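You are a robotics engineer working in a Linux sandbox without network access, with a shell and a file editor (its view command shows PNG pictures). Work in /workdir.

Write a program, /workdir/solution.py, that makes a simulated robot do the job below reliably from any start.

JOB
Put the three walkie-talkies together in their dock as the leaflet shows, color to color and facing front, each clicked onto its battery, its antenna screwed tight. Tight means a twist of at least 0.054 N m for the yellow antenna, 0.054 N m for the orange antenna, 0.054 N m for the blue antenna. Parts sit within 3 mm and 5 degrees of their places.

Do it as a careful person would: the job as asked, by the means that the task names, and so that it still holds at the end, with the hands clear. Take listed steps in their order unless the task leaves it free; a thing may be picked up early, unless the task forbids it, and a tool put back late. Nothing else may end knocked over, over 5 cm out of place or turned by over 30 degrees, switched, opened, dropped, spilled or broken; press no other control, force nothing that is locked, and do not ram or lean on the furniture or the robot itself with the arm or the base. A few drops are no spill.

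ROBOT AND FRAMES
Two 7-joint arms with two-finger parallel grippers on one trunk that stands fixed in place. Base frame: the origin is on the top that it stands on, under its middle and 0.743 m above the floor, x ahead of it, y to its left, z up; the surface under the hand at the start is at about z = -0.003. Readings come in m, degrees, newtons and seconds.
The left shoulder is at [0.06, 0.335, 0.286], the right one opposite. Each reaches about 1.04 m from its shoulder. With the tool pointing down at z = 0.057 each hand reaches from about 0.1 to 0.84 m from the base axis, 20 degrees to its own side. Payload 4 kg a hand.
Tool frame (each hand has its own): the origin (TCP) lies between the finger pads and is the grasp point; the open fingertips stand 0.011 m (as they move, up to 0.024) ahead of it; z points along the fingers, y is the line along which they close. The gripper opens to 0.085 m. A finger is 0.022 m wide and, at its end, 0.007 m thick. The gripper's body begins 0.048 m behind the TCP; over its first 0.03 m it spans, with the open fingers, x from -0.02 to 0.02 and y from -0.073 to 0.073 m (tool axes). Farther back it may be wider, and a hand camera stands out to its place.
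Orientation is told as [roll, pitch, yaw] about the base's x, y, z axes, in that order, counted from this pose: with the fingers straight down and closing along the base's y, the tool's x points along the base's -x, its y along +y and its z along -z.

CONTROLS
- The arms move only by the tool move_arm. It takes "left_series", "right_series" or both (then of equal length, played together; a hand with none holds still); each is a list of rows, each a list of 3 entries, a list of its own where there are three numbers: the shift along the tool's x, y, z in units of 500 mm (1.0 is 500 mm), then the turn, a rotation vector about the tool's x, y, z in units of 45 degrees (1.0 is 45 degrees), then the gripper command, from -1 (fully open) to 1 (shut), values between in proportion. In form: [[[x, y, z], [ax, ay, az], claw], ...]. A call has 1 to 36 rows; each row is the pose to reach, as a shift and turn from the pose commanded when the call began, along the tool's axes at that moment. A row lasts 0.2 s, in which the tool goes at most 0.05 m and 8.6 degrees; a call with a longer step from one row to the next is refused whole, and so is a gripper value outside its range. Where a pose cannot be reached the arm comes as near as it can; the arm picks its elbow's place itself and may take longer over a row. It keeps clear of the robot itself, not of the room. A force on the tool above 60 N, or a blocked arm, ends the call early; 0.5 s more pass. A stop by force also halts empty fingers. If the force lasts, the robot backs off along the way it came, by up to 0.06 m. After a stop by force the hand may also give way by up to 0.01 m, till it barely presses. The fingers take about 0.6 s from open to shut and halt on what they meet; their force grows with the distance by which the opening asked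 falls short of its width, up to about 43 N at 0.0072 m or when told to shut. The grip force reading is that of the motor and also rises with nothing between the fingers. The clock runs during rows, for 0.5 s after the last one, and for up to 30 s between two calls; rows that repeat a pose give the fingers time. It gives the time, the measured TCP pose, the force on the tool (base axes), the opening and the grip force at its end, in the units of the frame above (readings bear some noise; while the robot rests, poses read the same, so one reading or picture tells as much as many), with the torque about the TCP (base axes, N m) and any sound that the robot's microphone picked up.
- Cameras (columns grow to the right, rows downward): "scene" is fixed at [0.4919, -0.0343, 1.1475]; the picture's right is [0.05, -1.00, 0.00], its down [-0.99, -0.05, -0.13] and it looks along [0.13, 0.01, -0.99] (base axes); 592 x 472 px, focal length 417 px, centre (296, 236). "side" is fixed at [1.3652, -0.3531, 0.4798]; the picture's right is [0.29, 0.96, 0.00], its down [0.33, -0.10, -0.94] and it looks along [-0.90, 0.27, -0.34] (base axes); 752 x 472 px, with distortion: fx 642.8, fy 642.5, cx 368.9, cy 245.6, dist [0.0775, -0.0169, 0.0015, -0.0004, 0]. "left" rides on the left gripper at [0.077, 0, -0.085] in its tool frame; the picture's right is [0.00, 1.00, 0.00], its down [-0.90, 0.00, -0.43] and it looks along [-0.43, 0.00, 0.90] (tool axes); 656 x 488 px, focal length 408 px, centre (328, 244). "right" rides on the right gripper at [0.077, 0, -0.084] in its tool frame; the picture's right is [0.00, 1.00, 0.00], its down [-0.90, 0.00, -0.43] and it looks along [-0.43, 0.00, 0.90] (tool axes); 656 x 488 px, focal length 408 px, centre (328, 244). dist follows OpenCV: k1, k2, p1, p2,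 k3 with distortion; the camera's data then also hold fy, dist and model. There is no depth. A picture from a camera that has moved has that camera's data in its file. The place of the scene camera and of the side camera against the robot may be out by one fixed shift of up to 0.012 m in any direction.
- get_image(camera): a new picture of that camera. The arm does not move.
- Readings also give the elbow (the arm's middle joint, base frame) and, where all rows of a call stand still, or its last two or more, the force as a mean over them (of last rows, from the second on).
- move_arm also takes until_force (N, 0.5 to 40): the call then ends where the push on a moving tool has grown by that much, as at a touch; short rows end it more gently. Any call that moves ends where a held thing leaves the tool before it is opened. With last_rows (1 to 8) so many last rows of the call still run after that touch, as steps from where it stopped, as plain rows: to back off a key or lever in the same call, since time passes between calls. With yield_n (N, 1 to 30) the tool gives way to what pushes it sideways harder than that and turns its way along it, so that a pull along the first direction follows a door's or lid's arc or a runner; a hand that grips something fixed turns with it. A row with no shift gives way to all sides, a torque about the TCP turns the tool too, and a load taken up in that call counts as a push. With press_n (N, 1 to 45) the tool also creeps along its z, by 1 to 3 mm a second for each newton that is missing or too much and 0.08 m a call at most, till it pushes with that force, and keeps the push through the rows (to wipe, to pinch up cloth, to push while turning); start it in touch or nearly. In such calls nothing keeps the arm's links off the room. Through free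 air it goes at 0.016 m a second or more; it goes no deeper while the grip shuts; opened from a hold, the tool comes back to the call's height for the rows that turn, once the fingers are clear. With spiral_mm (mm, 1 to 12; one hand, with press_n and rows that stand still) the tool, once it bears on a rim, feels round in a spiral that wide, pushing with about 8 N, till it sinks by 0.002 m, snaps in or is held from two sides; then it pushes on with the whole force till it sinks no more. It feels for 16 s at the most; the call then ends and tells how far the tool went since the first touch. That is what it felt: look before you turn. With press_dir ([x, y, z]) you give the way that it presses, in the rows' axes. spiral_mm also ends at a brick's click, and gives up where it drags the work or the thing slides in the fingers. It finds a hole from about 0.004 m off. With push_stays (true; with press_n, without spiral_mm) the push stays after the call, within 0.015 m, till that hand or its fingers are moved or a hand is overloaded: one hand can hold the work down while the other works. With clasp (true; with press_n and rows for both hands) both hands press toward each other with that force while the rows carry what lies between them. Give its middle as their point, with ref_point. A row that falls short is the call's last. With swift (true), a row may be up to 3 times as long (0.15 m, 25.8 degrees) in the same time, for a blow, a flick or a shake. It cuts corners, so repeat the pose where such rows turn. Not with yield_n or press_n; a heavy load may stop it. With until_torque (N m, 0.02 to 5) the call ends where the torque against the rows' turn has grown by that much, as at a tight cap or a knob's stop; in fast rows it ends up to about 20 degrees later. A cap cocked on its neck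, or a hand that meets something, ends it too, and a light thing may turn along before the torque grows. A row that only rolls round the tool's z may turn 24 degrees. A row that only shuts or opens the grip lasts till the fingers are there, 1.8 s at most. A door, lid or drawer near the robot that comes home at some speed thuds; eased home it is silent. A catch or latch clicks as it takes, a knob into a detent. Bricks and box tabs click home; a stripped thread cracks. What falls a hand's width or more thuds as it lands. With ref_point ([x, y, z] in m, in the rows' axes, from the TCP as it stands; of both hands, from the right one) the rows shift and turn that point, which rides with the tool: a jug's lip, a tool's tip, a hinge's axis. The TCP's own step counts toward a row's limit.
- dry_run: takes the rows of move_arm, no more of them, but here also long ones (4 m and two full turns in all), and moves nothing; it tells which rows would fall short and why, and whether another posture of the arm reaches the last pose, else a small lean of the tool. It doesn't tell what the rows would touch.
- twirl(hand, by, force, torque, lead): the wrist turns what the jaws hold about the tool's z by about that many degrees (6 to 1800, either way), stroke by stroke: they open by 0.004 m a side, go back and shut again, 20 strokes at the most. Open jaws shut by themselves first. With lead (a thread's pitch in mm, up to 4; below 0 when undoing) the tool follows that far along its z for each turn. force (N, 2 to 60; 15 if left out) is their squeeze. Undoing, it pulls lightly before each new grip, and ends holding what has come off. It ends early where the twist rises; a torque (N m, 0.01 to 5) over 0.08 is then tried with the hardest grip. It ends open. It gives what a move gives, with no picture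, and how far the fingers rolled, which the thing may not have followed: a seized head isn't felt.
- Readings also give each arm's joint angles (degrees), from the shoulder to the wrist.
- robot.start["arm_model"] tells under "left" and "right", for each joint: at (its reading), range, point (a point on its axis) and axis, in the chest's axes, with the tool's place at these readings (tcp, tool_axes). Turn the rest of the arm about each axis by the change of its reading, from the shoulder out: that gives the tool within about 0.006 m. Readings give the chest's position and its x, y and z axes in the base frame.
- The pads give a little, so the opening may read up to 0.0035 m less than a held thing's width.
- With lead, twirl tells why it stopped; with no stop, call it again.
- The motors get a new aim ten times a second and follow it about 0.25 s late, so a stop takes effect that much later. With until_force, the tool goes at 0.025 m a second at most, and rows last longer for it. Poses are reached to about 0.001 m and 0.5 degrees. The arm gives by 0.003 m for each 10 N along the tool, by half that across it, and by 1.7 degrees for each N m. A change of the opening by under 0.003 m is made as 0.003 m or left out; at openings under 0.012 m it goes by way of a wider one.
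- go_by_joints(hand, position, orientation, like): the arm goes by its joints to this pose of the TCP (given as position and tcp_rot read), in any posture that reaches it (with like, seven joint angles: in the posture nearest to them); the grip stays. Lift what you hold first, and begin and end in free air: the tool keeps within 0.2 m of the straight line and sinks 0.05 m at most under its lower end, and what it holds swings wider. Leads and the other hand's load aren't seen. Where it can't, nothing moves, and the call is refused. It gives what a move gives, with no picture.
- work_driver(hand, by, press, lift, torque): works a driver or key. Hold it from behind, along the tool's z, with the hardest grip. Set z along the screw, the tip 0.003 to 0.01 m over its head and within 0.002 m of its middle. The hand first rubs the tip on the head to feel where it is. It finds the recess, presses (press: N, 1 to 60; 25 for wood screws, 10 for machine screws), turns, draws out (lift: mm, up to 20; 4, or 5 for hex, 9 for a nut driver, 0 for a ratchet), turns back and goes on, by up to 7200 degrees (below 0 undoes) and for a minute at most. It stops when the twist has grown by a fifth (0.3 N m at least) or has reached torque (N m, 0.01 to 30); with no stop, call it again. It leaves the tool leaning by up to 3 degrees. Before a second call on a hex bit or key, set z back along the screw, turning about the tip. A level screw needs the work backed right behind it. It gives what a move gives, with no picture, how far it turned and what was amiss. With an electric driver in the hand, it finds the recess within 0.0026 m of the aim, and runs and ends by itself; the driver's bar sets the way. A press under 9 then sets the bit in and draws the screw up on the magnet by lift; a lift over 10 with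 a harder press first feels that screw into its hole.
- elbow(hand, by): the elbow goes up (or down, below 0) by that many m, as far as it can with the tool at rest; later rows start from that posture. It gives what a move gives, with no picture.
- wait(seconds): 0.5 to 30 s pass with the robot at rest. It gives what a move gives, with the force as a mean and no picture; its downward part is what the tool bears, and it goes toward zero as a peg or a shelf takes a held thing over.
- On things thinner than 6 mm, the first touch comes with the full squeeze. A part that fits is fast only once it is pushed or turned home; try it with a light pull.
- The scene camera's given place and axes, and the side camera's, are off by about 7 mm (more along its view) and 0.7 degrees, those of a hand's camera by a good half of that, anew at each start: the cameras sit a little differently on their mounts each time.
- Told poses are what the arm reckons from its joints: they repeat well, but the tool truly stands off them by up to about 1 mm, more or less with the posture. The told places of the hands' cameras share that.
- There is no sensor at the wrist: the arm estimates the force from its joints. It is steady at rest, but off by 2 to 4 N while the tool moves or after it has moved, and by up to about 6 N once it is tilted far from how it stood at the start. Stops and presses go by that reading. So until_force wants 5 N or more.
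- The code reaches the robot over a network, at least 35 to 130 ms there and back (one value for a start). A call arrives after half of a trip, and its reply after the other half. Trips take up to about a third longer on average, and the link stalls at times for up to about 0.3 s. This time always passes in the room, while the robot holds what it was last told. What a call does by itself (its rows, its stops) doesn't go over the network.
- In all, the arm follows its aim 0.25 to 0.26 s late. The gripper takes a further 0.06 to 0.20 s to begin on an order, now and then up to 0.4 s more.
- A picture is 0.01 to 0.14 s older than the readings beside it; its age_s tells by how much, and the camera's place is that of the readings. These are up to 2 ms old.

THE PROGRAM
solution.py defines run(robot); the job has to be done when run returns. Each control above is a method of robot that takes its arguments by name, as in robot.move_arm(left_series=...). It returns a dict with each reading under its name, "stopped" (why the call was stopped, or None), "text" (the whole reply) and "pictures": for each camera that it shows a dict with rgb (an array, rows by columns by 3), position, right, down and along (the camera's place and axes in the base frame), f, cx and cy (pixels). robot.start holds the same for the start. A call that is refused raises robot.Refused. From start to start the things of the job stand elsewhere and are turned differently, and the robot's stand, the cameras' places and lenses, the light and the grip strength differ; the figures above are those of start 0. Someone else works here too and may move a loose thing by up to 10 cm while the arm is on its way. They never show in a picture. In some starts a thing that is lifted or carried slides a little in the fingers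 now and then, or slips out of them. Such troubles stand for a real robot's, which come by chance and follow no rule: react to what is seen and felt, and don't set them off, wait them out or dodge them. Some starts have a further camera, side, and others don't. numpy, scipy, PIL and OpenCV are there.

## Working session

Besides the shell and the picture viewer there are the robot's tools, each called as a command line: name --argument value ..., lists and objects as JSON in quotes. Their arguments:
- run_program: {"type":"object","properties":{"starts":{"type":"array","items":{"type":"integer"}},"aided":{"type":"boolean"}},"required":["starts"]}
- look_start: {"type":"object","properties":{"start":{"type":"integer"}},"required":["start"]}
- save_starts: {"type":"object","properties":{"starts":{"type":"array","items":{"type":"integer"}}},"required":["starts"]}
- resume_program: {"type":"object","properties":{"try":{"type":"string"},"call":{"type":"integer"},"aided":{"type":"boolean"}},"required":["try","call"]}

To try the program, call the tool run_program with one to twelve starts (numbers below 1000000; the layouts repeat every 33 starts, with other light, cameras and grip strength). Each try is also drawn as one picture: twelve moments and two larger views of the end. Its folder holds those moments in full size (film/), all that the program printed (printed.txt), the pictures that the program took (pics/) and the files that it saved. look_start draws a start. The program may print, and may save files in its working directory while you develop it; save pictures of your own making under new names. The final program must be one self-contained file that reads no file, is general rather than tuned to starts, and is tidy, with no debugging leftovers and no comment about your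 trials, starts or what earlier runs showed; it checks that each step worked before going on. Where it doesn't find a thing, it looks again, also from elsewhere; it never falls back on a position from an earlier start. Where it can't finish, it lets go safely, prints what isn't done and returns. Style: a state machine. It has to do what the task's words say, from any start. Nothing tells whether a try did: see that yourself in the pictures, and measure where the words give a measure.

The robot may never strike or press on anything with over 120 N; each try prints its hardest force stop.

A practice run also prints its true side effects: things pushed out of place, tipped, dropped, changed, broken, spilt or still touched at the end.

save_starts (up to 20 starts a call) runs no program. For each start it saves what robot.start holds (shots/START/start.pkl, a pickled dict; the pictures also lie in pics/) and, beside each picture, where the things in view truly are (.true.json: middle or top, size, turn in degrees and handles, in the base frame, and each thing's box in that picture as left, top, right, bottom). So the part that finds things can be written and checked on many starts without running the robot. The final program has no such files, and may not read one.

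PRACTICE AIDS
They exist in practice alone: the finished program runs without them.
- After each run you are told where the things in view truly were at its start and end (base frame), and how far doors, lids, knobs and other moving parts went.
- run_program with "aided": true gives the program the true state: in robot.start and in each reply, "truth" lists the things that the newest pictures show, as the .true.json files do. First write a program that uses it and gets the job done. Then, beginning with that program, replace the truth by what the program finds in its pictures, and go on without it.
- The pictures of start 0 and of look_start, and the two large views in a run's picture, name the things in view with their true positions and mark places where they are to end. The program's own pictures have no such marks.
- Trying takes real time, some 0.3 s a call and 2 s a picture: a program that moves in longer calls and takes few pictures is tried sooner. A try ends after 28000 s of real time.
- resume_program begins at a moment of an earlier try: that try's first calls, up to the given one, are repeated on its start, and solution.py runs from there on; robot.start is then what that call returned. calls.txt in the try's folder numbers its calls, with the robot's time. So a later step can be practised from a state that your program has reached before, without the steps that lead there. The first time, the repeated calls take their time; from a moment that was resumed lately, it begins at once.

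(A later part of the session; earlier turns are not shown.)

```bash
cd /workdir && cat dev/src/80_job.py
```

```text
# ---------------------------------------------------------------- the job

State = Enum("State", "CLEAR_VIEW FIND_DOCK FIND_LEAFLET CALIBRATE SURVEY CHOOSE SEARCH PLAN EXAMINE "
                      "DRAG_OUT PICK SET_DOWN INSERT CLICK SCREW CHECK RECOVER PUT_AWAY INSPECT WITHDRAW DONE")

FASTENING = {"battery": State.CHECK, "radio": State.CLICK, "antenna": State.SCREW}
# Wrist roll, distance and lean of the views of the dock that show how a hand's camera is mounted.
CALIBRATION_VIEWS = ((100, 0.28, (0, 0, 0)), (50, 0.21, (15, 0, 0)), (0, 0.26, (0, 22, 0)),
                     (-50, 0.21, (-15, 0, 0)), (-100, 0.19, (0, 0, 0)))
# By how much area of labels and knobs one way round has to suit a part better than the others.
SURE_MARGIN = 70e-6
# How far above its seat a part meets the rim, and how far at most it rests before it is fastened.
RIM = {"battery": POCKET_DEPTH, "radio": PLUG_HEIGHT, "antenna": 0.009}
MOST_PROUD = {"battery": 0.005, "radio": 0.0045, "antenna": 0.005}
AIMS = ((0, 0), (0, 0), (0.002, 0), (-0.002, 0), (0, 0.002), (0, -0.002))
# Where along a radio's top the fingertips press, and the hand's lean and yaw in degrees.
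PRESSES, PRESSES_BESIDE_ANTENNA = ((-0.002, 0, 0), (-0.002, 0, 180)), ((0.004, 10, 0),)
PRESS_SPREAD, CLICK_FORCE, CLICKS = 0.014, 50, {"snap", "click"}
# The fingers slip on a tight antenna; in a long stroke they would lever the radio off its battery.
FREE_RUN, LIGHT_GRIP, FULL_GRIP = THREAD_TURNS * 2 * np.pi - 15 * DEG, 0.009, 0.0
SHORT_STROKES = list(itertools.product([LIGHT_GRIP] * 3 + [FULL_GRIP] * 4, (24, 12, 28, 16, 20)))
# Tight is 0.054 N m; the rest allows for the error of the arm's estimate.
SURE_TWIST = 0.095
# A part is given up when its setbacks add up to this; a grave one counts more.
MOST_SETBACKS, GRAVE = 10, 3


def listing(keys):
    return ", ".join(str(key) for key in PARTS if key in keys)


class Job:
    """The state machine: each state is the method of its name, which returns the next state.

    A part's usual round is CHOOSE, PLAN, PICK, INSERT, CLICK or SCREW, CHECK. A state that finds
    that its step did not work raises a Setback, which leads by way of RECOVER back to CHOOSE.
    """

    def __init__(self, robot):
        self.robot, self.hands = robot, Hands(robot)
        self.scene = self.hands.scene
        self.arms, self.key, self.hop = [], None, None
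        self.finished, self.grasps_tried = set(), defaultdict(list)
        self.setbacks, self.turned = Counter(), Counter()

    def run(self):
        state = State.CLEAR_VIEW
        while state is not State.DONE:
            try:
                state = getattr(self, state.name.lower())()
            except (Setback, self.robot.Refused) as setback:
                print(f"{state.name.lower()}: {setback}")
                state = self.after_setback(state, setback)
        missing = set(PARTS) - self.finished
        print(f"Not done: {listing(missing)}." if missing else "All three walkie-talkies are assembled.")

    def after_setback(self, state, setback):
        if state is State.WITHDRAW:
            return State.DONE
        self.setbacks[self.key] += 1
        if self.setbacks[self.key] > MOST_SETBACKS + GRAVE:
            return State.WITHDRAW
        return State.FIND_DOCK if isinstance(setback, DockMoved) else State.RECOVER

    @property
    def abandoned(self):
        """Parts that have failed too often, or that were searched for in vain and not seen since."""
        return {key for key in PARTS if self.setbacks[key] >= MOST_SETBACKS} | self.scene.lost

    def observe(self, target, distance, dislike=None):
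        view = self.hands.look(target, distance, self.arms, dislike=dislike)
        if view:
            self.scene.notice(view, wanted=self.key)
        return view

    # -- getting to know the scene

    def clear_view(self):
        """Take both hands out of the fixed cameras' way."""
        self.hands.park_both()
        return State.FIND_DOCK

    def find_dock(self):
        """Look with a hand camera where the fixed cameras hint at the dock, then all over the table."""
        scene, arms = self.scene, self.arms or self.hands.arms
        cameras = [name for name in self.robot.start["pictures"] if name in ("scene", "side")]
        hints = [spot_dock(self.hands.photo(name), scene.seated) for name in cameras]
        places = [dock.middle for _, dock in sorted(hints, key=lambda hint: -hint[0])]
        places += [np.array([x, y, 0]) for x in (0.45, 0.75, 0.2) for y in (0, 0.35, -0.35)]
        if self.arms:
            places = [scene.dock.middle] + [p for p in places if np.linalg.norm(p - scene.dock.middle) < 0.3]
        for place in places:
            for distance in (0.36 if self.arms else 0.5, 0.45):
                view = self.hands.look(place, distance, arms)
                score, dock = spot_dock(view, scene.seated) if view else (0, None)
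                if score > 0.4:
                    if scene.accept_dock(view, dock):
                        return State.CHOOSE if self.arms else State.FIND_LEAFLET
                    place = dock.middle
        print("The dock was not found.")
        return State.WITHDRAW

    def find_leaflet(self):
        """Find the standing leaflet in pairs of views; until then the hands stay higher than it."""
        scene, points = self.scene, np.zeros((0, 3))
        if not any(len(roll_range(scene, arm, scene.dock.middle + Z * 0.15)) for arm in self.hands.arms):
            print("The dock stands too far away for a hand to get over it.")
            return State.WITHDRAW
        places = [scene.beside_dock(x, y) for y in (0.12, 0.3, -0.2) for x in (-0.25, 0.25)]
        for _ in range(6):
            place = places.pop(0)
            views = [self.hands.look(place + side * scene.dock.pose[:3, 0], 0.5, self.hands.arms)
                     for side in (0.035, -0.035)]
            if all(views):
                points = np.vstack([points, common_points(*views)])
            seen_before = scene.leaflet
            scene.leaflet, doubt = spot_leaflet(points, scene.level)
            if scene.leaflet and (doubt < 0.025 or seen_before):
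                scene.fence_leaflet(doubt)
                break
            if scene.leaflet:
                places.insert(0, scene.leaflet.middle - Z * 0.09)
        scene.headroom = OVER_PARTS
        return State.CALIBRATE

    def calibrate(self):
        """Fit each hand camera to views from all round the dock, then both to one height of it."""
        dock, series, heights = self.scene.dock, {}, []
        for arm in self.hands.working_arm_first():
            way_round = np.copysign(DEG, arm.posture(arm.pose).roll)
            views = [self.hands.look(dock.pose[:3, 3], distance, [arm], lean,
                                     lambda poses: 3 * np.abs(arm.posture(poses).roll - roll * way_round))
                     for roll, distance, lean in CALIBRATION_VIEWS]
            if views.count(None) < 3:
                series[arm] = list(filter(None, views))
                calibrate_camera(series[arm], dock, 0.01)
                heights.append(dock.pose[2, 3])
        if not series:
            raise DockMoved("neither hand gets good views of the dock")
        dock.pose[2, 3] = np.mean(heights)
        for views in series.values():
            calibrate_camera(views, dock, 0)
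            balance_white(views[0], dock)
        self.arms = list(series)
        return State.SURVEY

    def survey(self):
        """Look for the parts round the dock."""
        places = [self.scene.beside_dock(x, y) for x, y in ((-0.29, -0.05), (0, 0.08), (0.29, -0.05))]
        for place in sorted(places, key=lambda place: np.linalg.norm(place - self.hands.arm.shoulder)):
            self.observe(place, 0.36)
        return State.CHOOSE

    # -- deciding on a part

    def due(self):
        """The parts still to be done in the leaflet's present step."""
        ready = [key for key in PARTS if key not in self.finished | self.abandoned
                 and (key not in BENEATH or BENEATH[key] in self.finished)]
        return [key for key in ready if key.kind == ready[0].kind]

    def choose(self):
        """Finish what is begun, then look for what is missing, and only then take up a new part."""
        scene = self.scene
        if scene.held:
            return State.PUT_AWAY if self.key in self.abandoned else State.PLAN
        if not self.due():
            return State.INSPECT
        unfastened = [key for key in self.due() if key in scene.seated]
        if unfastened:
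            self.key = unfastened[0]
            return FASTENING[self.key.kind]
        missing = [key for key in PARTS if key not in {*scene.loose, *scene.seated, *self.abandoned}]
        if missing:
            self.key = missing[0]
            return State.SEARCH
        return State.PLAN

    def search(self):
        """Look where the part or its like was last seen, then ever farther round the dock."""
        scene = self.scene
        seen = sorted(scene.last_seen, key=lambda key: (key != self.key, key.kind != self.key.kind))
        start = np.r_[scene.last_seen[seen[0]][:2], scene.level + 0.03] if seen else scene.dock.middle
        places = [scene.beside_dock(x, y) for x in (-0.44, -0.22, 0, 0.22, 0.44) for y in (-0.15, 0.05, 0.25)]
        places.sort(key=lambda place: np.linalg.norm(place - start))
        for place in [start, start, *places]:
            facing = self.hands.arm.pose[:3, 0]
            view = self.observe(place, 0.33, lambda poses: np.abs(poses[:, :3, 0] @ facing))
            if view and self.key not in scene.loose and scene.sees_seated(view, self.key):
                scene.seated.add(self.key)
            if self.key in {*scene.loose, *scene.seated}:
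                return State.CHOOSE
        print(f"The {self.key} is nowhere to be seen.")
        scene.lost.add(self.key)
        return State.CHOOSE

    def plan(self):
        """Settle on a part: one that lies on the dock, else a handy one, for a far seat if it may be."""
        scene = self.scene
        parts = [scene.held] if scene.held else [scene.loose[key] for key in self.due()]
        hops = list(filter(None, (first_hop(scene, self.arms, part, self.surcharge) for part in parts)))
        if not hops:
            self.key = parts[-1].key
            return State.PUT_AWAY if scene.held else State.DRAG_OUT
        hops = [hop for hop in hops if scene.lies_on_dock(hop.key)] or hops
        source = parts[-1].middle
        self.hop = min(hops, key=lambda h: h.cost - 3 * np.linalg.norm(scene.in_seat(h.key).middle - source))
        self.key = self.hop.key
        if scene.held:
            return self.placing()
        return State.PICK if self.knows_front() else State.EXAMINE

    def surcharge(self, key, arm, grasp):
        """A held part keeps its grasp; else a change of arm and grasps used before cost extra."""
        if self.scene.held:
            return 0 if arm is self.hop.arm and grasp.name == self.hop.grasp.name else np.inf
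        tried = self.grasps_tried[key, arm]
        return 0.5 * (arm is not self.hands.arm) + 0.4 * len(tried) + 1.2 * tried.count(grasp.name)

    def knows_front(self):
        votes = self.scene.loose[self.key].votes
        return self.key.kind == "antenna" or votes[0] - votes[1:].max() > SURE_MARGIN

    def placing(self):
        return State.INSERT if self.hop.stop is None else State.SET_DOWN

    def examine(self):
        """Look from several sides until it is plain which way round the part is."""
        for angle in (0, 50, -50, 90):
            part = self.scene.loose[self.key]
            side = turn(Z * angle * DEG)[:3, :3] @ part.pose[:3, 1 if part.pose[2, 2] > 0.7 else 0]
            self.observe(part.middle, 0.21, lambda poses: -3 * np.abs(poses[:, :3, 0] @ side))
            if self.key not in self.scene.loose or self.knows_front():
                return State.CHOOSE
        del self.scene.loose[self.key]
        raise Setback(f"can't tell the front of the {self.key} from its back")

    # -- bringing it to its seat

    def approach(self, arm, stand_off, part):
        """Go to the stand-off and look; False if the part does not lie quite as it was thought to."""
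        planned = part.pose
        self.hands.reach(arm, stand_off, part)
        self.scene.notice(self.hands.photo(), wanted=part.key)
        if part.key not in self.scene.loose:
            raise Setback(f"the {part} is no longer there")
        return np.all(np.less(gap(planned, self.scene.loose[part.key].pose), (0.008, 8 * DEG)))

    def drag_out(self):
        """Slide a part that lies too tight to be grasped into the open; it is then looked for anew."""
        scene, part = self.scene, self.scene.loose[self.key]
        slide = scene.way_out(part)
        arm, touch = dragging_pose(scene, self.arms, part, slide)
        self.setbacks[self.key] += 1 if arm else GRAVE
        if arm is None:
            del scene.loose[self.key]
            raise Setback(f"no hand can get at the {part}")
        arm.asked_opening = DRAG_SPREAD
        if self.approach(arm, shift(Z * STAND_OFF) @ touch, part):
            print(f"The {part} lies too tight to be grasped; it is slid out.")
            del scene.loose[self.key]
            self.hands.drag(touch, slide)
        return State.CHOOSE

    def pick(self):
        """Make sure that the part is still there, and take it."""
        _, key, arm, grasp, _ = self.hop
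        part = self.scene.loose[key]
        self.grasps_tried[key, arm].append(grasp.name)
        arm.asked_opening = grasp.width + FINGER_PLAY
        if not self.approach(arm, part.pose @ grasp.pose @ shift(-Z * STAND_OFF), part):
            self.grasps_tried[key, arm].pop()
            raise Setback(f"the {key} is not quite where it was")
        self.hands.take(self.scene.loose[key], grasp)
        return self.placing()

    def set_down(self):
        """Put the part on the table, to be taken with another grasp or by the other hand."""
        part, stop, hover = self.scene.held, self.hop.stop, 0.025
        tolerance = 0.009 if stop[2, 2] > 0.7 else 0.018
        if not self.hands.carry_over(stop, hover) or abs(self.hands.lower_onto(stop, hover)) > tolerance:
            self.scene.bad_spots.append(Block(stop, part.core, part.core))
            raise Setback(f"the {part} can't be set down at the place chosen")
        self.hands.let_go()
        self.scene.loose[self.key] = part
        self.hands.arm.back_off()
        self.scene.notice(self.hands.photo(), wanted=self.key)
        self.setbacks[self.key] += 0.5
        return State.CHOOSE

    def handiest_spin(self, antenna):
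        """The turn about its stud at which the antenna is best put on, with the wrist wound back."""
        arm, grasp = self.hop.arm, self.hop.grasp
        spins = np.array([turn(Z * yaw * DEG) for yaw in range(0, 360, 10)])
        seats = self.scene.in_seat(antenna.key).pose @ spins
        costs = hold_costs(self.scene, [arm], antenna, seats, [grasp]).ravel()
        return spins[np.argmin(costs + np.abs(arm.posture(seats @ grasp.pose).roll + 70 * DEG))]

    def insert(self):
        """Aim by sight from just over the seat, and let go only once the part has sunk in."""
        hands, scene, part = self.hands, self.scene, self.scene.held
        spin = self.handiest_spin(part) if part.kind == "antenna" else np.eye(4)
        hover = RIM[part.kind] + 0.011

        def seat():
            return scene.in_seat(self.key).pose @ spin

        for aim in AIMS if hands.carry_over(seat(), hover + 0.04) else ():
            hands.move([hands.hand_for(seat(), hover)] * 2, stride=0.015)
            view = hands.photo()
            scene.notice(view)
            if not hands.holds_squarely():
                break
            if self.key in BENEATH:
                scene.sees_seated(view, BENEATH[self.key])
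            proud = hands.lower_onto(shift(scene.dock.pose[:3, :2] @ aim) @ seat(), hover)
            if -0.005 < proud < MOST_PROUD[part.kind] or (part.kind == "antenna" and hands.has_caught()):
                hands.let_go()
                scene.seated.add(self.key)
                self.turned[self.key] = 0
                return FASTENING[part.kind]
            rise = seat()[2, 3] + hover + 0.004 - part.pose[2, 3]
            hands.move([shift(Z * rise) @ hands.arm.pose], stride=0.01)
        print(f"The {part} does not get into its seat; it is set down and taken anew.")
        self.setbacks[self.key] += GRAVE
        return State.PUT_AWAY

    # -- fastening it

    def click(self):
        """Press ever harder on the radio's top, a fingertip either side of knob and stud, till it clicks."""
        hands, radio = self.hands, self.scene.in_seat(self.key)
        hands.arm.back_off(0.05)
        presses = PRESSES_BESIDE_ANTENNA if Key("antenna", radio.colour) in self.scene.seated else PRESSES
        tips = [shift([x, 0, RADIO_HEIGHT + 0.011 * lean * DEG]) @ turn(Y * lean * DEG) @ turn(Z * yaw * DEG)
                @ TOOL_DOWN @ shift(-Z * fingertip_lead(PRESS_SPREAD)) for x, lean, yaw in presses]
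        _, arm, tip = min(((arm.strain(radio.pose @ tip) + gap(arm.pose, radio.pose @ tip)[1] / 3
                            + (arm is not hands.arm), arm, tip) for arm in self.arms for tip in tips),
                          key=lambda option: option[0])
        arm.asked_opening = PRESS_SPREAD
        hands.reach(arm, shift(Z * 0.02) @ radio.pose @ tip, radio)
        self.confirm_seated()
        top = self.scene.in_seat(self.key).pose @ tip
        arm.heard.clear()
        if not arm.feel_toward(shift(-Z * 0.008) @ top) or gap(arm.pose, top)[0] > 0.005:
            raise Setback(f"the top of the {radio} is not at its height")
        for _ in range(24):
            if arm.heard & CLICKS or arm.force[2] > CLICK_FORCE:
                break
            if not arm.follow([shift(-Z * 0.002) @ arm.pose]):
                break
        if not arm.heard & CLICKS:
            self.setbacks[self.key] += GRAVE
            raise Setback(f"the {radio} was not heard to click")
        return State.CHECK

    def screw(self):
        """Run the antenna down its thread in long strokes, then go on in short ones until it holds."""
        hands, antenna = self.hands, self.scene.in_seat(self.key)
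        point = (antenna.pose @ grasps_of(antenna)[0].pose)[:3, 3]
        arm, sweep = max(((arm, roll_range(self.scene, arm, point, self.key)) for arm in self.arms),
                         key=lambda option: len(option[1]) + 6 * (option[0] is hands.arm))
        if len(sweep) < 4:
            raise Setback(f"no hand has room to turn the {antenna}")
        if gap(arm.pose, sweep[0])[0] > 0.015 or arm.pose[2, 2] > -0.9:
            hands.arm.back_off()
            arm.asked_opening = ANTENNA_WIDTH + FINGER_PLAY
            hands.reach(arm, shift(Z * STAND_OFF) @ sweep[0], antenna)
            self.confirm_seated()
        start = shift(self.scene.in_seat(self.key).middle - antenna.middle) @ sweep[0]
        while self.turned[self.key] < FREE_RUN:
            angle = np.clip(FREE_RUN - self.turned[self.key], 10 * DEG, (len(sweep) - 1) * 10 * DEG)
            self.turned[self.key] += angle
            hands.stroke(start, angle, LIGHT_GRIP)
        twists = []
        for opening, angle in SHORT_STROKES:
            twists.append(hands.stroke(start, angle * DEG, opening))
            if sum(twists[-5:]) / 5 > SURE_TWIST:
                print(f"The {antenna} holds a twist of {np.mean(twists[-5:]):.2f} N m.")
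                return State.CHECK
        self.setbacks[self.key] += GRAVE
        raise Setback(f"the {antenna} does not get tight")

    def confirm_seated(self):
        view = self.hands.photo()
        self.scene.notice(view)
        if self.scene.sees_seated(view, self.key) is False:
            self.scene.seated.remove(self.key)
            raise Setback(f"the {self.key} is not in its seat")

    def check(self):
        """Back off and see that the part stays in its seat."""
        arm = self.hands.arm
        arm.back_off(0.08)
        if "pop" in arm.heard:
            print(f"The {self.key.colour} radio has come off its battery.")
            self.finished.discard(Key("radio", self.key.colour))
        arm.heard.clear()
        self.confirm_seated()
        self.finished.add(self.key)
        return State.CHOOSE

    # -- setbacks and the end

    def recover(self):
        """Get clear of what the hand was at."""
        arm = self.hands.arm
        if self.scene.held:
            self.hands.move([shift(Z * 0.03) @ arm.pose], stride=0.01)
        elif clearance(arm.pose, hand_balls(arm.opening), self.scene.blocks()) < 0.008:
            if arm.asked_opening < arm.opening - 0.002:
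                self.hands.let_go()
            arm.back_off()
        return State.CHOOSE if self.arms else State.FIND_DOCK

    def put_away(self):
        """Find a place on the table for the held part."""
        scene, part = self.scene, self.scene.held
        stops = np.array([resting(part, face, yaw, spot, scene.level) for face in FACES
                          for spot in scene.free_spots(part.middle) for yaw in YAWS])
        costs = hold_costs(scene, [self.hop.arm], part, stops.reshape(-1, 4, 4), [self.hop.grasp])
        if np.isinf(costs).all():
            raise Setback(f"there is no place to set the {part} down")
        self.hop = self.hop._replace(stop=stops[costs.argmin()])
        return State.SET_DOWN

    def inspect(self):
        """Look at the whole dock from its front."""
        self.key, dock = None, self.scene.dock
        view = self.observe(dock.middle + Z * 0.1, 0.32, lambda poses: 2 * poses[:, :3, 0] @ dock.pose[:3, 1])
        amiss = {key for key in self.finished if view and self.scene.sees_seated(view, key) is False}
        if amiss:
            self.finished -= amiss
            raise Setback(f"not in place: {listing(amiss)}")
        return State.WITHDRAW

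    def withdraw(self):
        """Let go of anything still held and take both hands aside."""
        if self.scene.held:
            self.hands.put_down_here()
        self.hands.park_both()
        return State.DONE


def run(robot):
    Job(robot).run()
```

```bash
cd /workdir && python3 - <<'E'
p='dev/src/80_job.py'
s=open(p).read()
a='''State = Enum("State", "CLEAR_VIEW FIND_DOCK FIND_LEAFLET CALIBRATE SURVEY CHOOSE SEARCH PLAN EXAMINE "
                      "DRAG_OUT PICK SET_DOWN INSERT CLICK SCREW CHECK RECOVER PUT_AWAY INSPECT WITHDRAW DONE")
'''
b='''State = Enum("State", "CLEAR_VIEW FIND_DOCK FIND_LEAFLET CALIBRATE SURVEY CHOOSE SEARCH PLAN EXAMINE "
                      "DRAG_OUT PICK SET_DOWN INSERT CLICK SCREW CHECK RECOVER PUT_AWAY INSPECT "
                      "WITHDRAW DONE")
'''
assert a in s
open(p,'w').write(s.replace(a,b))
E
cat dev/src/00_head.py dev/src/10_shapes.py dev/src/20_vision.py
```

```text
"""Assemble three walkie-talkies in their dock: batteries, then radios, then antennas.

Things are found by fitting their known shapes to the hand cameras' pictures. A planner picks
the arm and the grasp, and sets a part down on the way if it has to be stood up, turned or
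handed over. The class Job at the end is the state machine that runs and checks the steps.

Lengths are in metres, angles in radians; a pose is a 4 x 4 matrix in the base frame.
"""
import contextlib
import itertools
from collections import Counter, defaultdict, namedtuple
from enum import Enum

import cv2
import numpy as np
from scipy.ndimage import maximum_filter1d
from scipy.spatial.transform import Rotation

DEG = np.pi / 180
X, Y, Z = np.eye(3)
TOOL_DOWN = np.diag([-1.0, 1.0, -1.0, 1.0])


class Setback(Exception):
    """A step did not work; the state machine decides how to go on."""


class DockMoved(Setback):
    """The dock has to be found anew."""


# ---------------------------------------------------------------- geometry

def shift(offset):
    pose = np.eye(4)
    pose[:3, 3] = offset
    return pose


def turn(rotation_vector):
    pose = np.eye(4)
    pose[:3, :3] = cv2.Rodrigues(np.asarray(rotation_vector, float))[0]
    return pose


def nudge(step):
    """The pose of a shift step[:3] with a turn step[3:]."""
    return shift(step[:3]) @ turn(step[3:])


def step_of(pose):
    return np.r_[pose[:3, 3], Rotation.from_matrix(pose[:3, :3]).as_rotvec()]


def between(first, second):
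    """The second pose as seen from the first."""
    return np.linalg.inv(first) @ second


def gap(first, second):
    """Distance and angle between two poses."""
    step = step_of(between(first, second))
    return np.linalg.norm(step[:3]), np.linalg.norm(step[3:])


def apply(pose, points):
    """Points carried by one pose or by each of a stack of poses."""
    return points @ np.swapaxes(pose[..., :3, :3], -1, -2) + pose[..., None, :3, 3]


def unit(vectors):
    return vectors / np.maximum(np.linalg.norm(vectors, axis=-1, keepdims=True), 1e-12)


def dot(first, second):
    return np.sum(first * second, axis=-1)


def wrap(angle):
    return (angle + np.pi) % (2 * np.pi) - np.pi


def bearing(vector):
    return np.arctan2(vector[..., 1], vector[..., 0])


def angle_about(axis, first, second):
    return np.arctan2(dot(axis, np.cross(first, second)), dot(first, second))


def ramp(value, zero, one):
    return np.clip((value - zero) / (one - zero), 0, 1)


def span(half, middle=0.0):
    return middle - half, middle + half


class Block:
    """A box that the hand has to keep clear of, given by two corners in its own frame."""

    def __init__(self, pose, low, high):
        self.pose = pose @ shift(np.add(low, high) / 2)
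        self.half = np.subtract(high, low) / 2
        self.bottom, self.top = span(np.abs(self.pose[2, :3]) @ self.half, self.pose[2, 3])

    def distance(self, points):
        beyond = np.abs((points - self.pose[:3, 3]) @ self.pose[:3, :3]) - self.half
        return np.linalg.norm(np.maximum(beyond, 0), axis=-1) + np.minimum(beyond.max(-1), 0)

    def distance_in_plan(self, points):
        return np.maximum(self.distance(points * [1, 1, 0] + Z * self.pose[2, 3]), 0)


def clearance(poses, balls, blocks):
    """For each pose, the least room between the blocks and balls (x, y, z, radius) riding on it."""
    centres = apply(poses, balls[:, :3])
    room = np.full(centres.shape[:-2], np.inf)
    for block in blocks:
        room = np.minimum(room, (block.distance(centres) - balls[:, 3]).min(-1))
    return room


# ---------------------------------------------------------------- shapes
# Every part has its origin in the middle of its foot, z up and its front toward -y.
# The dock's origin is the middle of its top, the leaflet's the middle of its front edge.

COLOURS = ("yellow", "orange", "blue")
KINDS = ("battery", "radio", "antenna")
POCKET_X = {"yellow": -0.088, "orange": 0.0, "blue": 0.088}
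DOCK_HALF, DOCK_HEIGHT, POCKET_DEPTH = (0.134, 0.05), 0.042, 0.028
HALF_WIDTH, HALF_DEPTH = 0.027, 0.016
BATTERY_HEIGHT, PLUG_HEIGHT = 0.058, 0.008
RADIO_HEIGHT, KNOB_HEIGHT, STUD_X, STUD_HEIGHT = 0.082, 0.009, -0.015, 0.005
ANTENNA_WIDTH, THREAD_PITCH, THREAD_TURNS = 0.015, 0.001, 3
LEAFLET_HALF, LEAFLET_DEPTH, LEAFLET_HEIGHT, LEAFLET_RUN = 0.215, 0.2, 0.27, 0.577
TRAY_FLOOR, TRAY_RIM, HOLDER_HEIGHT = 0.004, 0.012, 0.012

# A convex piece. Its finish is a colour, "paint" (the part's own colour), "dark", "grey", "brass"
# or "print". It sits on the face of the part's first piece that has the normal `facing`.
Piece = namedtuple("Piece", "corners finish facing")


def box(x, y, z, finish, facing=None, rounding=0.0):
    corners = np.array(list(itertools.product(x, y, z)), float)
    if rounding:
        outward = np.sign(corners - corners.mean(0))[:, None]
        octant = unit(np.array(list(itertools.product((0.0, 1.0), repeat=3))[1:]))
        corners = (corners[:, None] + outward * rounding * (octant - 1)).reshape(-1, 3)
    return Piece(corners, finish, facing)


def cylinder(x, rings, finish, facing=None):
    angles = np.arange(20) * np.pi / 10
    return Piece(np.array([(x + radius * np.cos(a), radius * np.sin(a), z)
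                           for z, radius in rings for a in angles]), finish, facing)


SHAPES = {
    "battery": [
        box(span(HALF_WIDTH), span(HALF_DEPTH), (0, BATTERY_HEIGHT), "paint", rounding=0.0024),
        box(span(0.0176), span(0.0076), (BATTERY_HEIGHT, BATTERY_HEIGHT + PLUG_HEIGHT), "dark", Z),
        box(span(0.02), [-HALF_DEPTH], (0.032, 0.052), "print", -Y)],
    "radio": [
        box(span(HALF_WIDTH), span(HALF_DEPTH), (0, RADIO_HEIGHT), "paint", rounding=0.003),
        cylinder(0.017, [(RADIO_HEIGHT, 0.0065), (RADIO_HEIGHT + KNOB_HEIGHT, 0.0065)], "dark", Z),
        cylinder(STUD_X, [(RADIO_HEIGHT, 0.0028), (RADIO_HEIGHT + STUD_HEIGHT, 0.0026)], "brass", Z),
        box(span(0.021), [-HALF_DEPTH], (0.008, 0.0755), "print", -Y),
        box([-HALF_WIDTH - 0.0006], span(0.007), (0.0395, 0.0685), "dark", -X)],
    "antenna": [
        cylinder(0, [(0, 0.0075), (0.038, 0.0075), (0.04, 0.0063)], "paint"),
        cylinder(0, [(0.04, 0.0059), (0.072, 0.005), (0.075, 0.0036)], "dark", Z)],
    "dock": [box(span(DOCK_HALF[0]), span(DOCK_HALF[1]), (-DOCK_HEIGHT, 0), "grey", rounding=0.004)]
    + [box(span(0.028, x), span(0.017), [0], "dark", Z) for x in POCKET_X.values()]
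    + [box(span(0.03, x), span(0.009, -0.033), [0], colour, Z) for colour, x in POCKET_X.items()],
    "leaflet": [Piece(np.array([(x, y, z) for x in span(LEAFLET_HALF) for y, z in (
        (0, 0), (LEAFLET_DEPTH, 0), (LEAFLET_RUN * LEAFLET_HEIGHT, LEAFLET_HEIGHT))]), "print", None)],
}


class Key(namedtuple("Key", "kind colour")):
    def __str__(self):
        return f"{self.colour} {self.kind}"


class Thing:
    """A part, the dock or the leaflet. What lies lower than `sunk_to` is hidden in a pocket or holder."""

    def __init__(self, kind, colour=None, pose=None, sunk_to=-np.inf):
        self.kind, self.colour, self.pose, self.sunk_to = kind, colour, pose, sunk_to
        self.key, self.pieces, self.votes, self.mark = Key(kind, colour), SHAPES[kind], np.zeros(4), 0.0
        corners = np.vstack([piece.corners for piece in self.pieces])
        self.low, self.high = corners.min(0), corners.max(0)
        self.body = np.ptp(self.pieces[0].corners, axis=0)
        self.core = self.pieces[0].corners.min(0) + self.body / 2

    def __str__(self):
        return str(self.key)

    def at(self, pose):
        return Thing(self.kind, self.colour, pose, self.sunk_to)

    @property
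    def middle(self):
        return apply(self.pose, self.core[None])[0]

    @property
    def leans(self):
        return np.abs(self.pose[2, :3]).max() < np.cos(6 * DEG)

    def block(self):
        return Block(self.pose, self.low, self.high)


# ---------------------------------------------------------------- pictures

HUES = {"yellow": (49, 14), "orange": (18, 12), "blue": (218, 20)}
FINGERS = 255


def camera_pose(picture):
    axes = np.column_stack([picture["right"], picture["down"], picture["along"]])
    return shift(picture["position"]) @ turn(Rotation.from_matrix(axes).as_rotvec())


def fill(canvas, outline, value):
    cv2.fillConvexPoly(canvas, np.round(outline * 8).astype(np.int32), value, shift=3)


def sample(image, pixels, how=cv2.INTER_LINEAR):
    pixels = np.asarray(pixels, np.float32)
    return cv2.remap(image, pixels[..., 0], pixels[..., 1], how, borderMode=cv2.BORDER_REPLICATE)


def tint_of(rgb):
    return np.log(rgb) - np.log(rgb).mean(-1, keepdims=True)


class View:
    """One picture, white-balanced, with maps of where the three colours and dark things are."""

    def __init__(self, picture, arm=None):
        self.arm, self.told = arm, camera_pose(picture)
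        self.focal, self.centre = picture["f"], np.array([picture["cx"], picture["cy"]]) - 0.5
        rgb = np.asarray(picture["rgb"])
        if "dist" in picture:
            lens = np.array([[self.focal, 0, picture["cx"]], [0, self.focal, picture["cy"]], Z])
            rgb = cv2.undistort(rgb, lens, np.asarray(picture["dist"], float))
        self.size = np.array(rgb.shape[1::-1])
        self.grey = cv2.cvtColor(rgb, cv2.COLOR_RGB2GRAY)
        self.rgb = cv2.GaussianBlur(rgb.astype(np.float32) / 255, (0, 0), 0.8) + 0.002
        self.fingers = np.zeros(rgb.shape[:2], np.uint8)
        if arm:
            self.mask_fingers()
            self.rgb /= arm.white
        self.map_colours()

    @property
    def pose(self):
        return self.told @ self.arm.lens_error if self.arm else self.told

    def project(self, points, pose=None):
        pose = self.pose if pose is None else pose
        local = (points - pose[:3, 3]) @ pose[:3, :3]
        return self.centre + self.focal * local[..., :2] / np.maximum(local[..., 2:], 0.01)

    def rays(self, pixels):
        flat = (np.asarray(pixels) - self.centre) / self.focal
        return unit(np.insert(flat, 2, 1.0, axis=-1)) @ self.pose[:3, :3].T

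    def on_level(self, pixels, height):
        rays, eye = self.rays(pixels), self.pose[:3, 3]
        return eye + rays * (height - eye[2]) / np.minimum(rays[..., 2:], -0.05)

    def raise_along_ray(self, thing, rise):
        """Raise the thing such that it keeps its place in the picture."""
        middle = thing.middle
        thing.pose = shift(self.on_level(self.project(middle), middle[2] + rise) - middle) @ thing.pose

    def shows(self, pixels, margin=2):
        inside = ((pixels > margin) & (pixels < self.size - 1 - margin)).all(-1)
        column, row = np.moveaxis(np.clip(pixels, 0, self.size - 1).round().astype(int), -1, 0)
        return inside & (self.fingers[row, column] == 0)

    def mask_fingers(self):
        tip, pad = fingertip_lead(self.arm.opening), self.arm.opening / 2
        sections = [(0.011, pad, pad + 0.007, tip), (0.011, pad, pad + 0.014, tip - 0.013),
                    (0.011, pad, pad + 0.016, tip - 0.038), (0.016, pad, pad + 0.031, tip - 0.041),
                    (0.02, pad - 0.002, pad + 0.032, tip - 0.055), (0.02, 0.006, pad / 3 + 0.06, -0.075)]
        for side in (-1, 1):
            for pair in zip(sections, sections[1:]):
                corners = np.array([(x, side * y, z) for half, inner, outer, z in pair
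                                    for x in (-half, half) for y in (inner, outer)])
                pixels = self.project(apply(self.arm.pose, corners))
                fill(self.fingers, cv2.convexHull(np.float32(pixels)), FINGERS)
        self.fingers = cv2.dilate(self.fingers, np.ones((9, 9), np.uint8))

    def map_colours(self):
        hue, purity, self.light = cv2.split(cv2.cvtColor(self.rgb, cv2.COLOR_RGB2HSV))
        lit = ramp(self.light, 0.08, 0.16)
        wooden = ((hue < 65) & (purity > 0.2) & (purity < 0.66) & (self.light > 0.3)
                  & (self.fingers == 0))[::3, ::3]
        unlike_top = 1.0
        if wooden.mean() > 0.08:
            top_hue, top_purity = np.median(hue[::3, ::3][wooden]), np.median(purity[::3, ::3][wooden])
            unlike_top = ramp(np.hypot((hue - top_hue) / 70, np.maximum(purity - top_purity, 0)), 0.1, 0.22)
        shade = self.light / np.percentile(self.light[::4, ::4], 85)
        purity_under_glare = purity + 0.12 * ramp(shade, 0.85, 1.05)
        self.paint = {}
        for colour, (middle, half) in HUES.items():
            off = np.abs((hue - middle + 180) % 360 - 180)
            strong = (ramp(purity_under_glare, 0.3, 0.5) if colour == "blue"
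                      else ramp(purity_under_glare, 0.35, 0.6) * unlike_top)
            self.paint[colour] = np.float32(ramp(off, half + 4, half) * strong * lit)
        plain = 1 - np.maximum.reduce(list(self.paint.values()))
        self.paint["dark"] = np.float32(ramp(shade, 0.52, 0.38) * plain)
        self.paint["grey"] = np.float32(ramp(shade, 0.7, 0.55) * plain)
        self.paint["glare"] = np.float32(ramp(shade, 0.8, 0.95) * plain)


Outline = namedtuple("Outline", "thing finish corners pixels")


def unsunk(thing, corners):
    """The corners of what is left of a piece when the part that is sunk out of sight is cut off."""
    heights = apply(thing.pose, corners)[:, 2] - thing.sunk_to
    high = heights >= 0
    if high.all() or not high.any():
        return corners
    shares = heights[high, None] / (heights[high, None] - heights[~high])
    cuts = corners[high, None] + shares[..., None] * (corners[~high] - corners[high, None])
    return np.vstack([corners[high], *cuts])


def draw(view, things):
    """The outlines of the things' pieces, far to near, and a picture of their numbers (from 1)."""
    camera, outlines = view.pose, []
    eye = camera[:3, 3]
    for thing in sorted(things, key=lambda t: (t.kind in KINDS, -np.linalg.norm(t.middle - eye))):
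        if (thing.middle - eye) @ camera[:3, 2] < 0.04:
            continue
        local_eye = between(thing.pose, camera)[:3, 3]
        body, *fittings = thing.pieces
        sides = [(local_eye - piece.corners[0]) @ piece.facing > 0 for piece in fittings]
        for piece in ([p for p, near in zip(fittings, sides) if not near and len(p.corners) > 4]
                      + [body] + [p for p, near in zip(fittings, sides) if near]):
            corners = unsunk(thing, piece.corners)
            pixels = view.project(apply(thing.pose, corners), camera)
            hull = cv2.convexHull(np.float32(pixels), returnPoints=False)[:, 0]
            finish = thing.colour if piece.finish == "paint" else piece.finish
            outlines.append(Outline(thing, finish, corners[hull], pixels[hull]))
    numbers = np.zeros_like(view.fingers)
    for number, outline in enumerate(outlines, 1):
        fill(numbers, outline.pixels, number)
    return outlines, numbers | view.fingers


Edges = namedtuple("Edges", "points normals targets weights")


def edge_points(view, thing, others):
    """Points along the thing's visible edges, with their outward normals and both finishes."""
    outlines, numbers = draw(view, [thing, *others])
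    finishes = np.full(256, "none", dtype="<U6")
    finishes[1:len(outlines) + 1] = [outline.finish for outline in outlines]
    found = []
    for number, outline in enumerate(outlines, 1):
        if outline.thing is not thing:
            continue
        sides = np.roll(outline.pixels, -1, 0) - outline.pixels
        lengths = np.linalg.norm(sides, axis=1)
        ends = np.cumsum(lengths)
        along = np.arange(0.01, ends[-1], max(4.0, ends[-1] / 200))
        side = np.searchsorted(ends, along)
        share = (1 - (ends[side] - along) / lengths[side])[:, None]
        points = outline.corners[side] * (1 - share) + np.roll(outline.corners, -1, 0)[side] * share
        found.append((points, unit(sides[side, ::-1] * [1, -1]), np.full(len(side), number)))
    if not found:
        return np.zeros((0, 3)), np.zeros((0, 2)), finishes[:0], finishes[:0]
    points, normals, own = map(np.concatenate, zip(*found))
    pixels = view.project(apply(thing.pose, points))
    inner, outer = sample(numbers, [pixels - 2 * normals, pixels + 2.5 * normals], cv2.INTER_NEAREST)
    keep = view.shows(pixels, 4) & (inner == own) & (outer != FINGERS) & (
        (finishes[outer] != finishes[own]) | (outer == 0))
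    return points[keep], normals[keep], finishes[own[keep]], finishes[outer[keep]]


def match_edges(view, thing, others, reach):
    """Where each edge point is found in the picture, within `reach` pixels along its normal."""
    points, normals, inner, outer = edge_points(view, thing, others)
    if len(points) < 6:
        return Edges(points[:0], normals[:0], np.zeros(0), np.zeros(0))
    pixels = view.project(apply(thing.pose, points))
    offsets = np.arange(-reach - 3, reach + 4)
    probes = pixels[:, None] + normals[:, None] * offsets[:, None]
    rgb, light = sample(view.rgb, probes), sample(view.light, probes)
    step = np.linalg.norm(rgb[:, 3:-1] - rgb[:, 1:-3], axis=-1)
    fitting = ramp(light[:, 4:] / light[:, :-4], 1.0, 1.4)
    for colour in set(COLOURS) & (set(inner) | set(outer)):
        paint = sample(view.paint[colour], probes) * np.sqrt(light / light.max(1, keepdims=True))
        fall = paint[:, :-4] - paint[:, 4:]
        fitting[outer == colour] = ramp(-fall[outer == colour], -0.05, 0.4)
        fitting[inner == colour] = ramp(fall[inner == colour], -0.05, 0.4)
    peaks = (step[:, 1:-1] >= step[:, :-2]) & (step[:, 1:-1] > step[:, 2:])
    strength = (step / (step + 0.06) * fitting * view.shows(probes[:, 2:-2]))[:, 1:-1] * peaks
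    offsets, rows = offsets[3:-3], np.arange(len(points))

    expected = np.zeros(len(points))
    if reach > 6:
        shifts = np.array(list(itertools.product(offsets[::2], repeat=2)))
        moved = shifts[np.hypot(*shifts.T) <= reach] @ normals.T
        support = cv2.dilate(np.float32(strength), np.ones((1, 5), np.uint8))
        votes = support[rows, moved.round().astype(int) + reach] * (1 - 0.2 * np.abs(moved) / reach)
        expected = moved[votes.sum(1).argmax()]
    best = np.argmax(strength / (1 + ((offsets - expected[:, None]) / 4) ** 2), axis=1)
    before, at, after = (step[rows, best + i] for i in range(3))
    fine = np.clip(0.5 * (after - before) / np.maximum(2 * at - before - after, 1e-6), -0.5, 0.5)
    return Edges(points, normals, dot(normals, pixels) + offsets[best] + fine, strength[rows, best])


def refine(thing, views, others, leeway, reaches=(10, 4, 3), axes=None, lens_leeway=None):
    """Move the thing until its edges meet those in the views.

    `leeway` tells how far its middle may shift along, and it may turn about, the given axes (the
    base's if None). With `lens_leeway` the mounting error of the views' camera is fitted too.
    """
    pivot = np.eye(4) if axes is None else axes.copy()
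    pivot[:3, 3] = thing.middle
    rest = between(pivot, thing.pose)
    scale = np.r_[leeway, np.zeros(6) if lens_leeway is None else lens_leeway]
    free, state = np.flatnonzero(scale), np.zeros(12)
    if lens_leeway is not None:
        state[6:] = step_of(views[0].arm.lens_error) / scale[6:]

    def errors(state):
        step = state * scale
        pose = pivot @ nudge(step[:6]) @ rest
        cameras = [view.pose if lens_leeway is None else view.told @ nudge(step[6:]) for view in views]
        return np.concatenate([dot(e.normals, view.project(apply(pose, e.points), camera)) - e.targets
                               for view, camera, e in zip(views, cameras, edges)])

    for reach in reaches:
        edges = [match_edges(view, thing, others, reach) for view in views]
        trust = np.concatenate([e.weights for e in edges])
        if len(trust) == 0:
            return
        for tolerance in (reach / 2, reach / 4, 1.0):
            error = errors(state)
            slopes = np.array([errors(state + 0.01 * np.eye(12)[i]) - error for i in free]) / 0.01
            weighted = slopes * trust / (1 + (error / max(tolerance, 1.0)) ** 2) ** 2 / 4
            state[free] -= np.linalg.solve(weighted @ slopes.T + np.eye(len(free)),
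                                           weighted @ error + state[free])
        thing.pose = pivot @ nudge((state * scale)[:6]) @ rest
        if lens_leeway is not None:
            views[0].arm.lens_error = nudge((state * scale)[6:])


def stencil(view, thing, others=()):
    """A picture of numbers and each number's finish; what is not of the thing is "hidden"."""
    outlines, numbers = draw(view, [thing, *others])
    finishes = np.full(256, "hidden", dtype="<U6")
    finishes[:len(outlines) + 1] = ["none"] + [o.finish if o.thing is thing else "hidden" for o in outlines]
    return finishes, numbers


def share_in_view(view, thing, others):
    corners = np.vstack([unsunk(thing, piece.corners) for piece in thing.pieces])
    pixels = view.project(apply(thing.pose, corners))
    finishes, numbers = stencil(view, thing, others)
    drawn = np.bincount(numbers.ravel(), minlength=256)[~np.isin(finishes, ("none", "hidden"))]
    return drawn.sum() / max(cv2.contourArea(cv2.convexHull(np.float32(pixels))), 1)


def agreement(view, thing, others):
    """The share of the thing's drawing that the picture bears out, less the stray paint round it."""
    finishes, numbers = stencil(view, thing, others)
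    drawn = np.uint8(~np.isin(finishes, ("none", "hidden")))[numbers]
    if drawn.sum() < 30:
        return 0.0
    rim = int(np.sqrt(drawn.sum()) / 4) + 2
    left, top, width, height = cv2.boundingRect(drawn)
    window = np.s_[max(top - rim, 0):top + height + rim, max(left - rim, 0):left + width + rim]
    numbers, drawn = numbers[window], drawn[window]
    seen = {finish: image[window] for finish, image in view.paint.items()}
    paint = seen.get(thing.colour, 0 * seen["dark"])
    seen["print"], seen["brass"] = (1 - paint) * (0.6 + 0.4 * seen["dark"]), 1 - seen["dark"]
    amid_paint = np.uint8(paint > 0.7) & drawn
    if amid_paint.any():
        cv2.fillConvexPoly(amid_paint, cv2.convexHull(cv2.findNonZero(amid_paint)), 1)
        seen[thing.colour] = paint + 0.8 * seen["glare"] * amid_paint
    borne = sum(seen[finish][(finishes == finish)[numbers]].sum() for finish in set(finishes) & set(seen))
    around = cv2.dilate(drawn, np.ones((2 * rim + 1,) * 2, np.uint8)) & (numbers == 0)
    return float(borne / (drawn.sum() + (ramp(paint, 0.4, 1) * around).sum()))


def grade(view, thing, others):
    """How well the thing's edges and areas match the picture, from 0 to 1."""
    edges = match_edges(view, thing, others, 3)
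    errors = dot(edges.normals, view.project(apply(thing.pose, edges.points))) - edges.targets
    tolerance = max(1.6, 0.0007 * view.focal / np.linalg.norm(thing.middle - view.pose[:3, 3]))
    met = np.sum((np.abs(errors) < tolerance) & (edges.weights > 0.2)) / max(len(errors), 1)
    return (met + 2 * agreement(view, thing, others)) / 3
```

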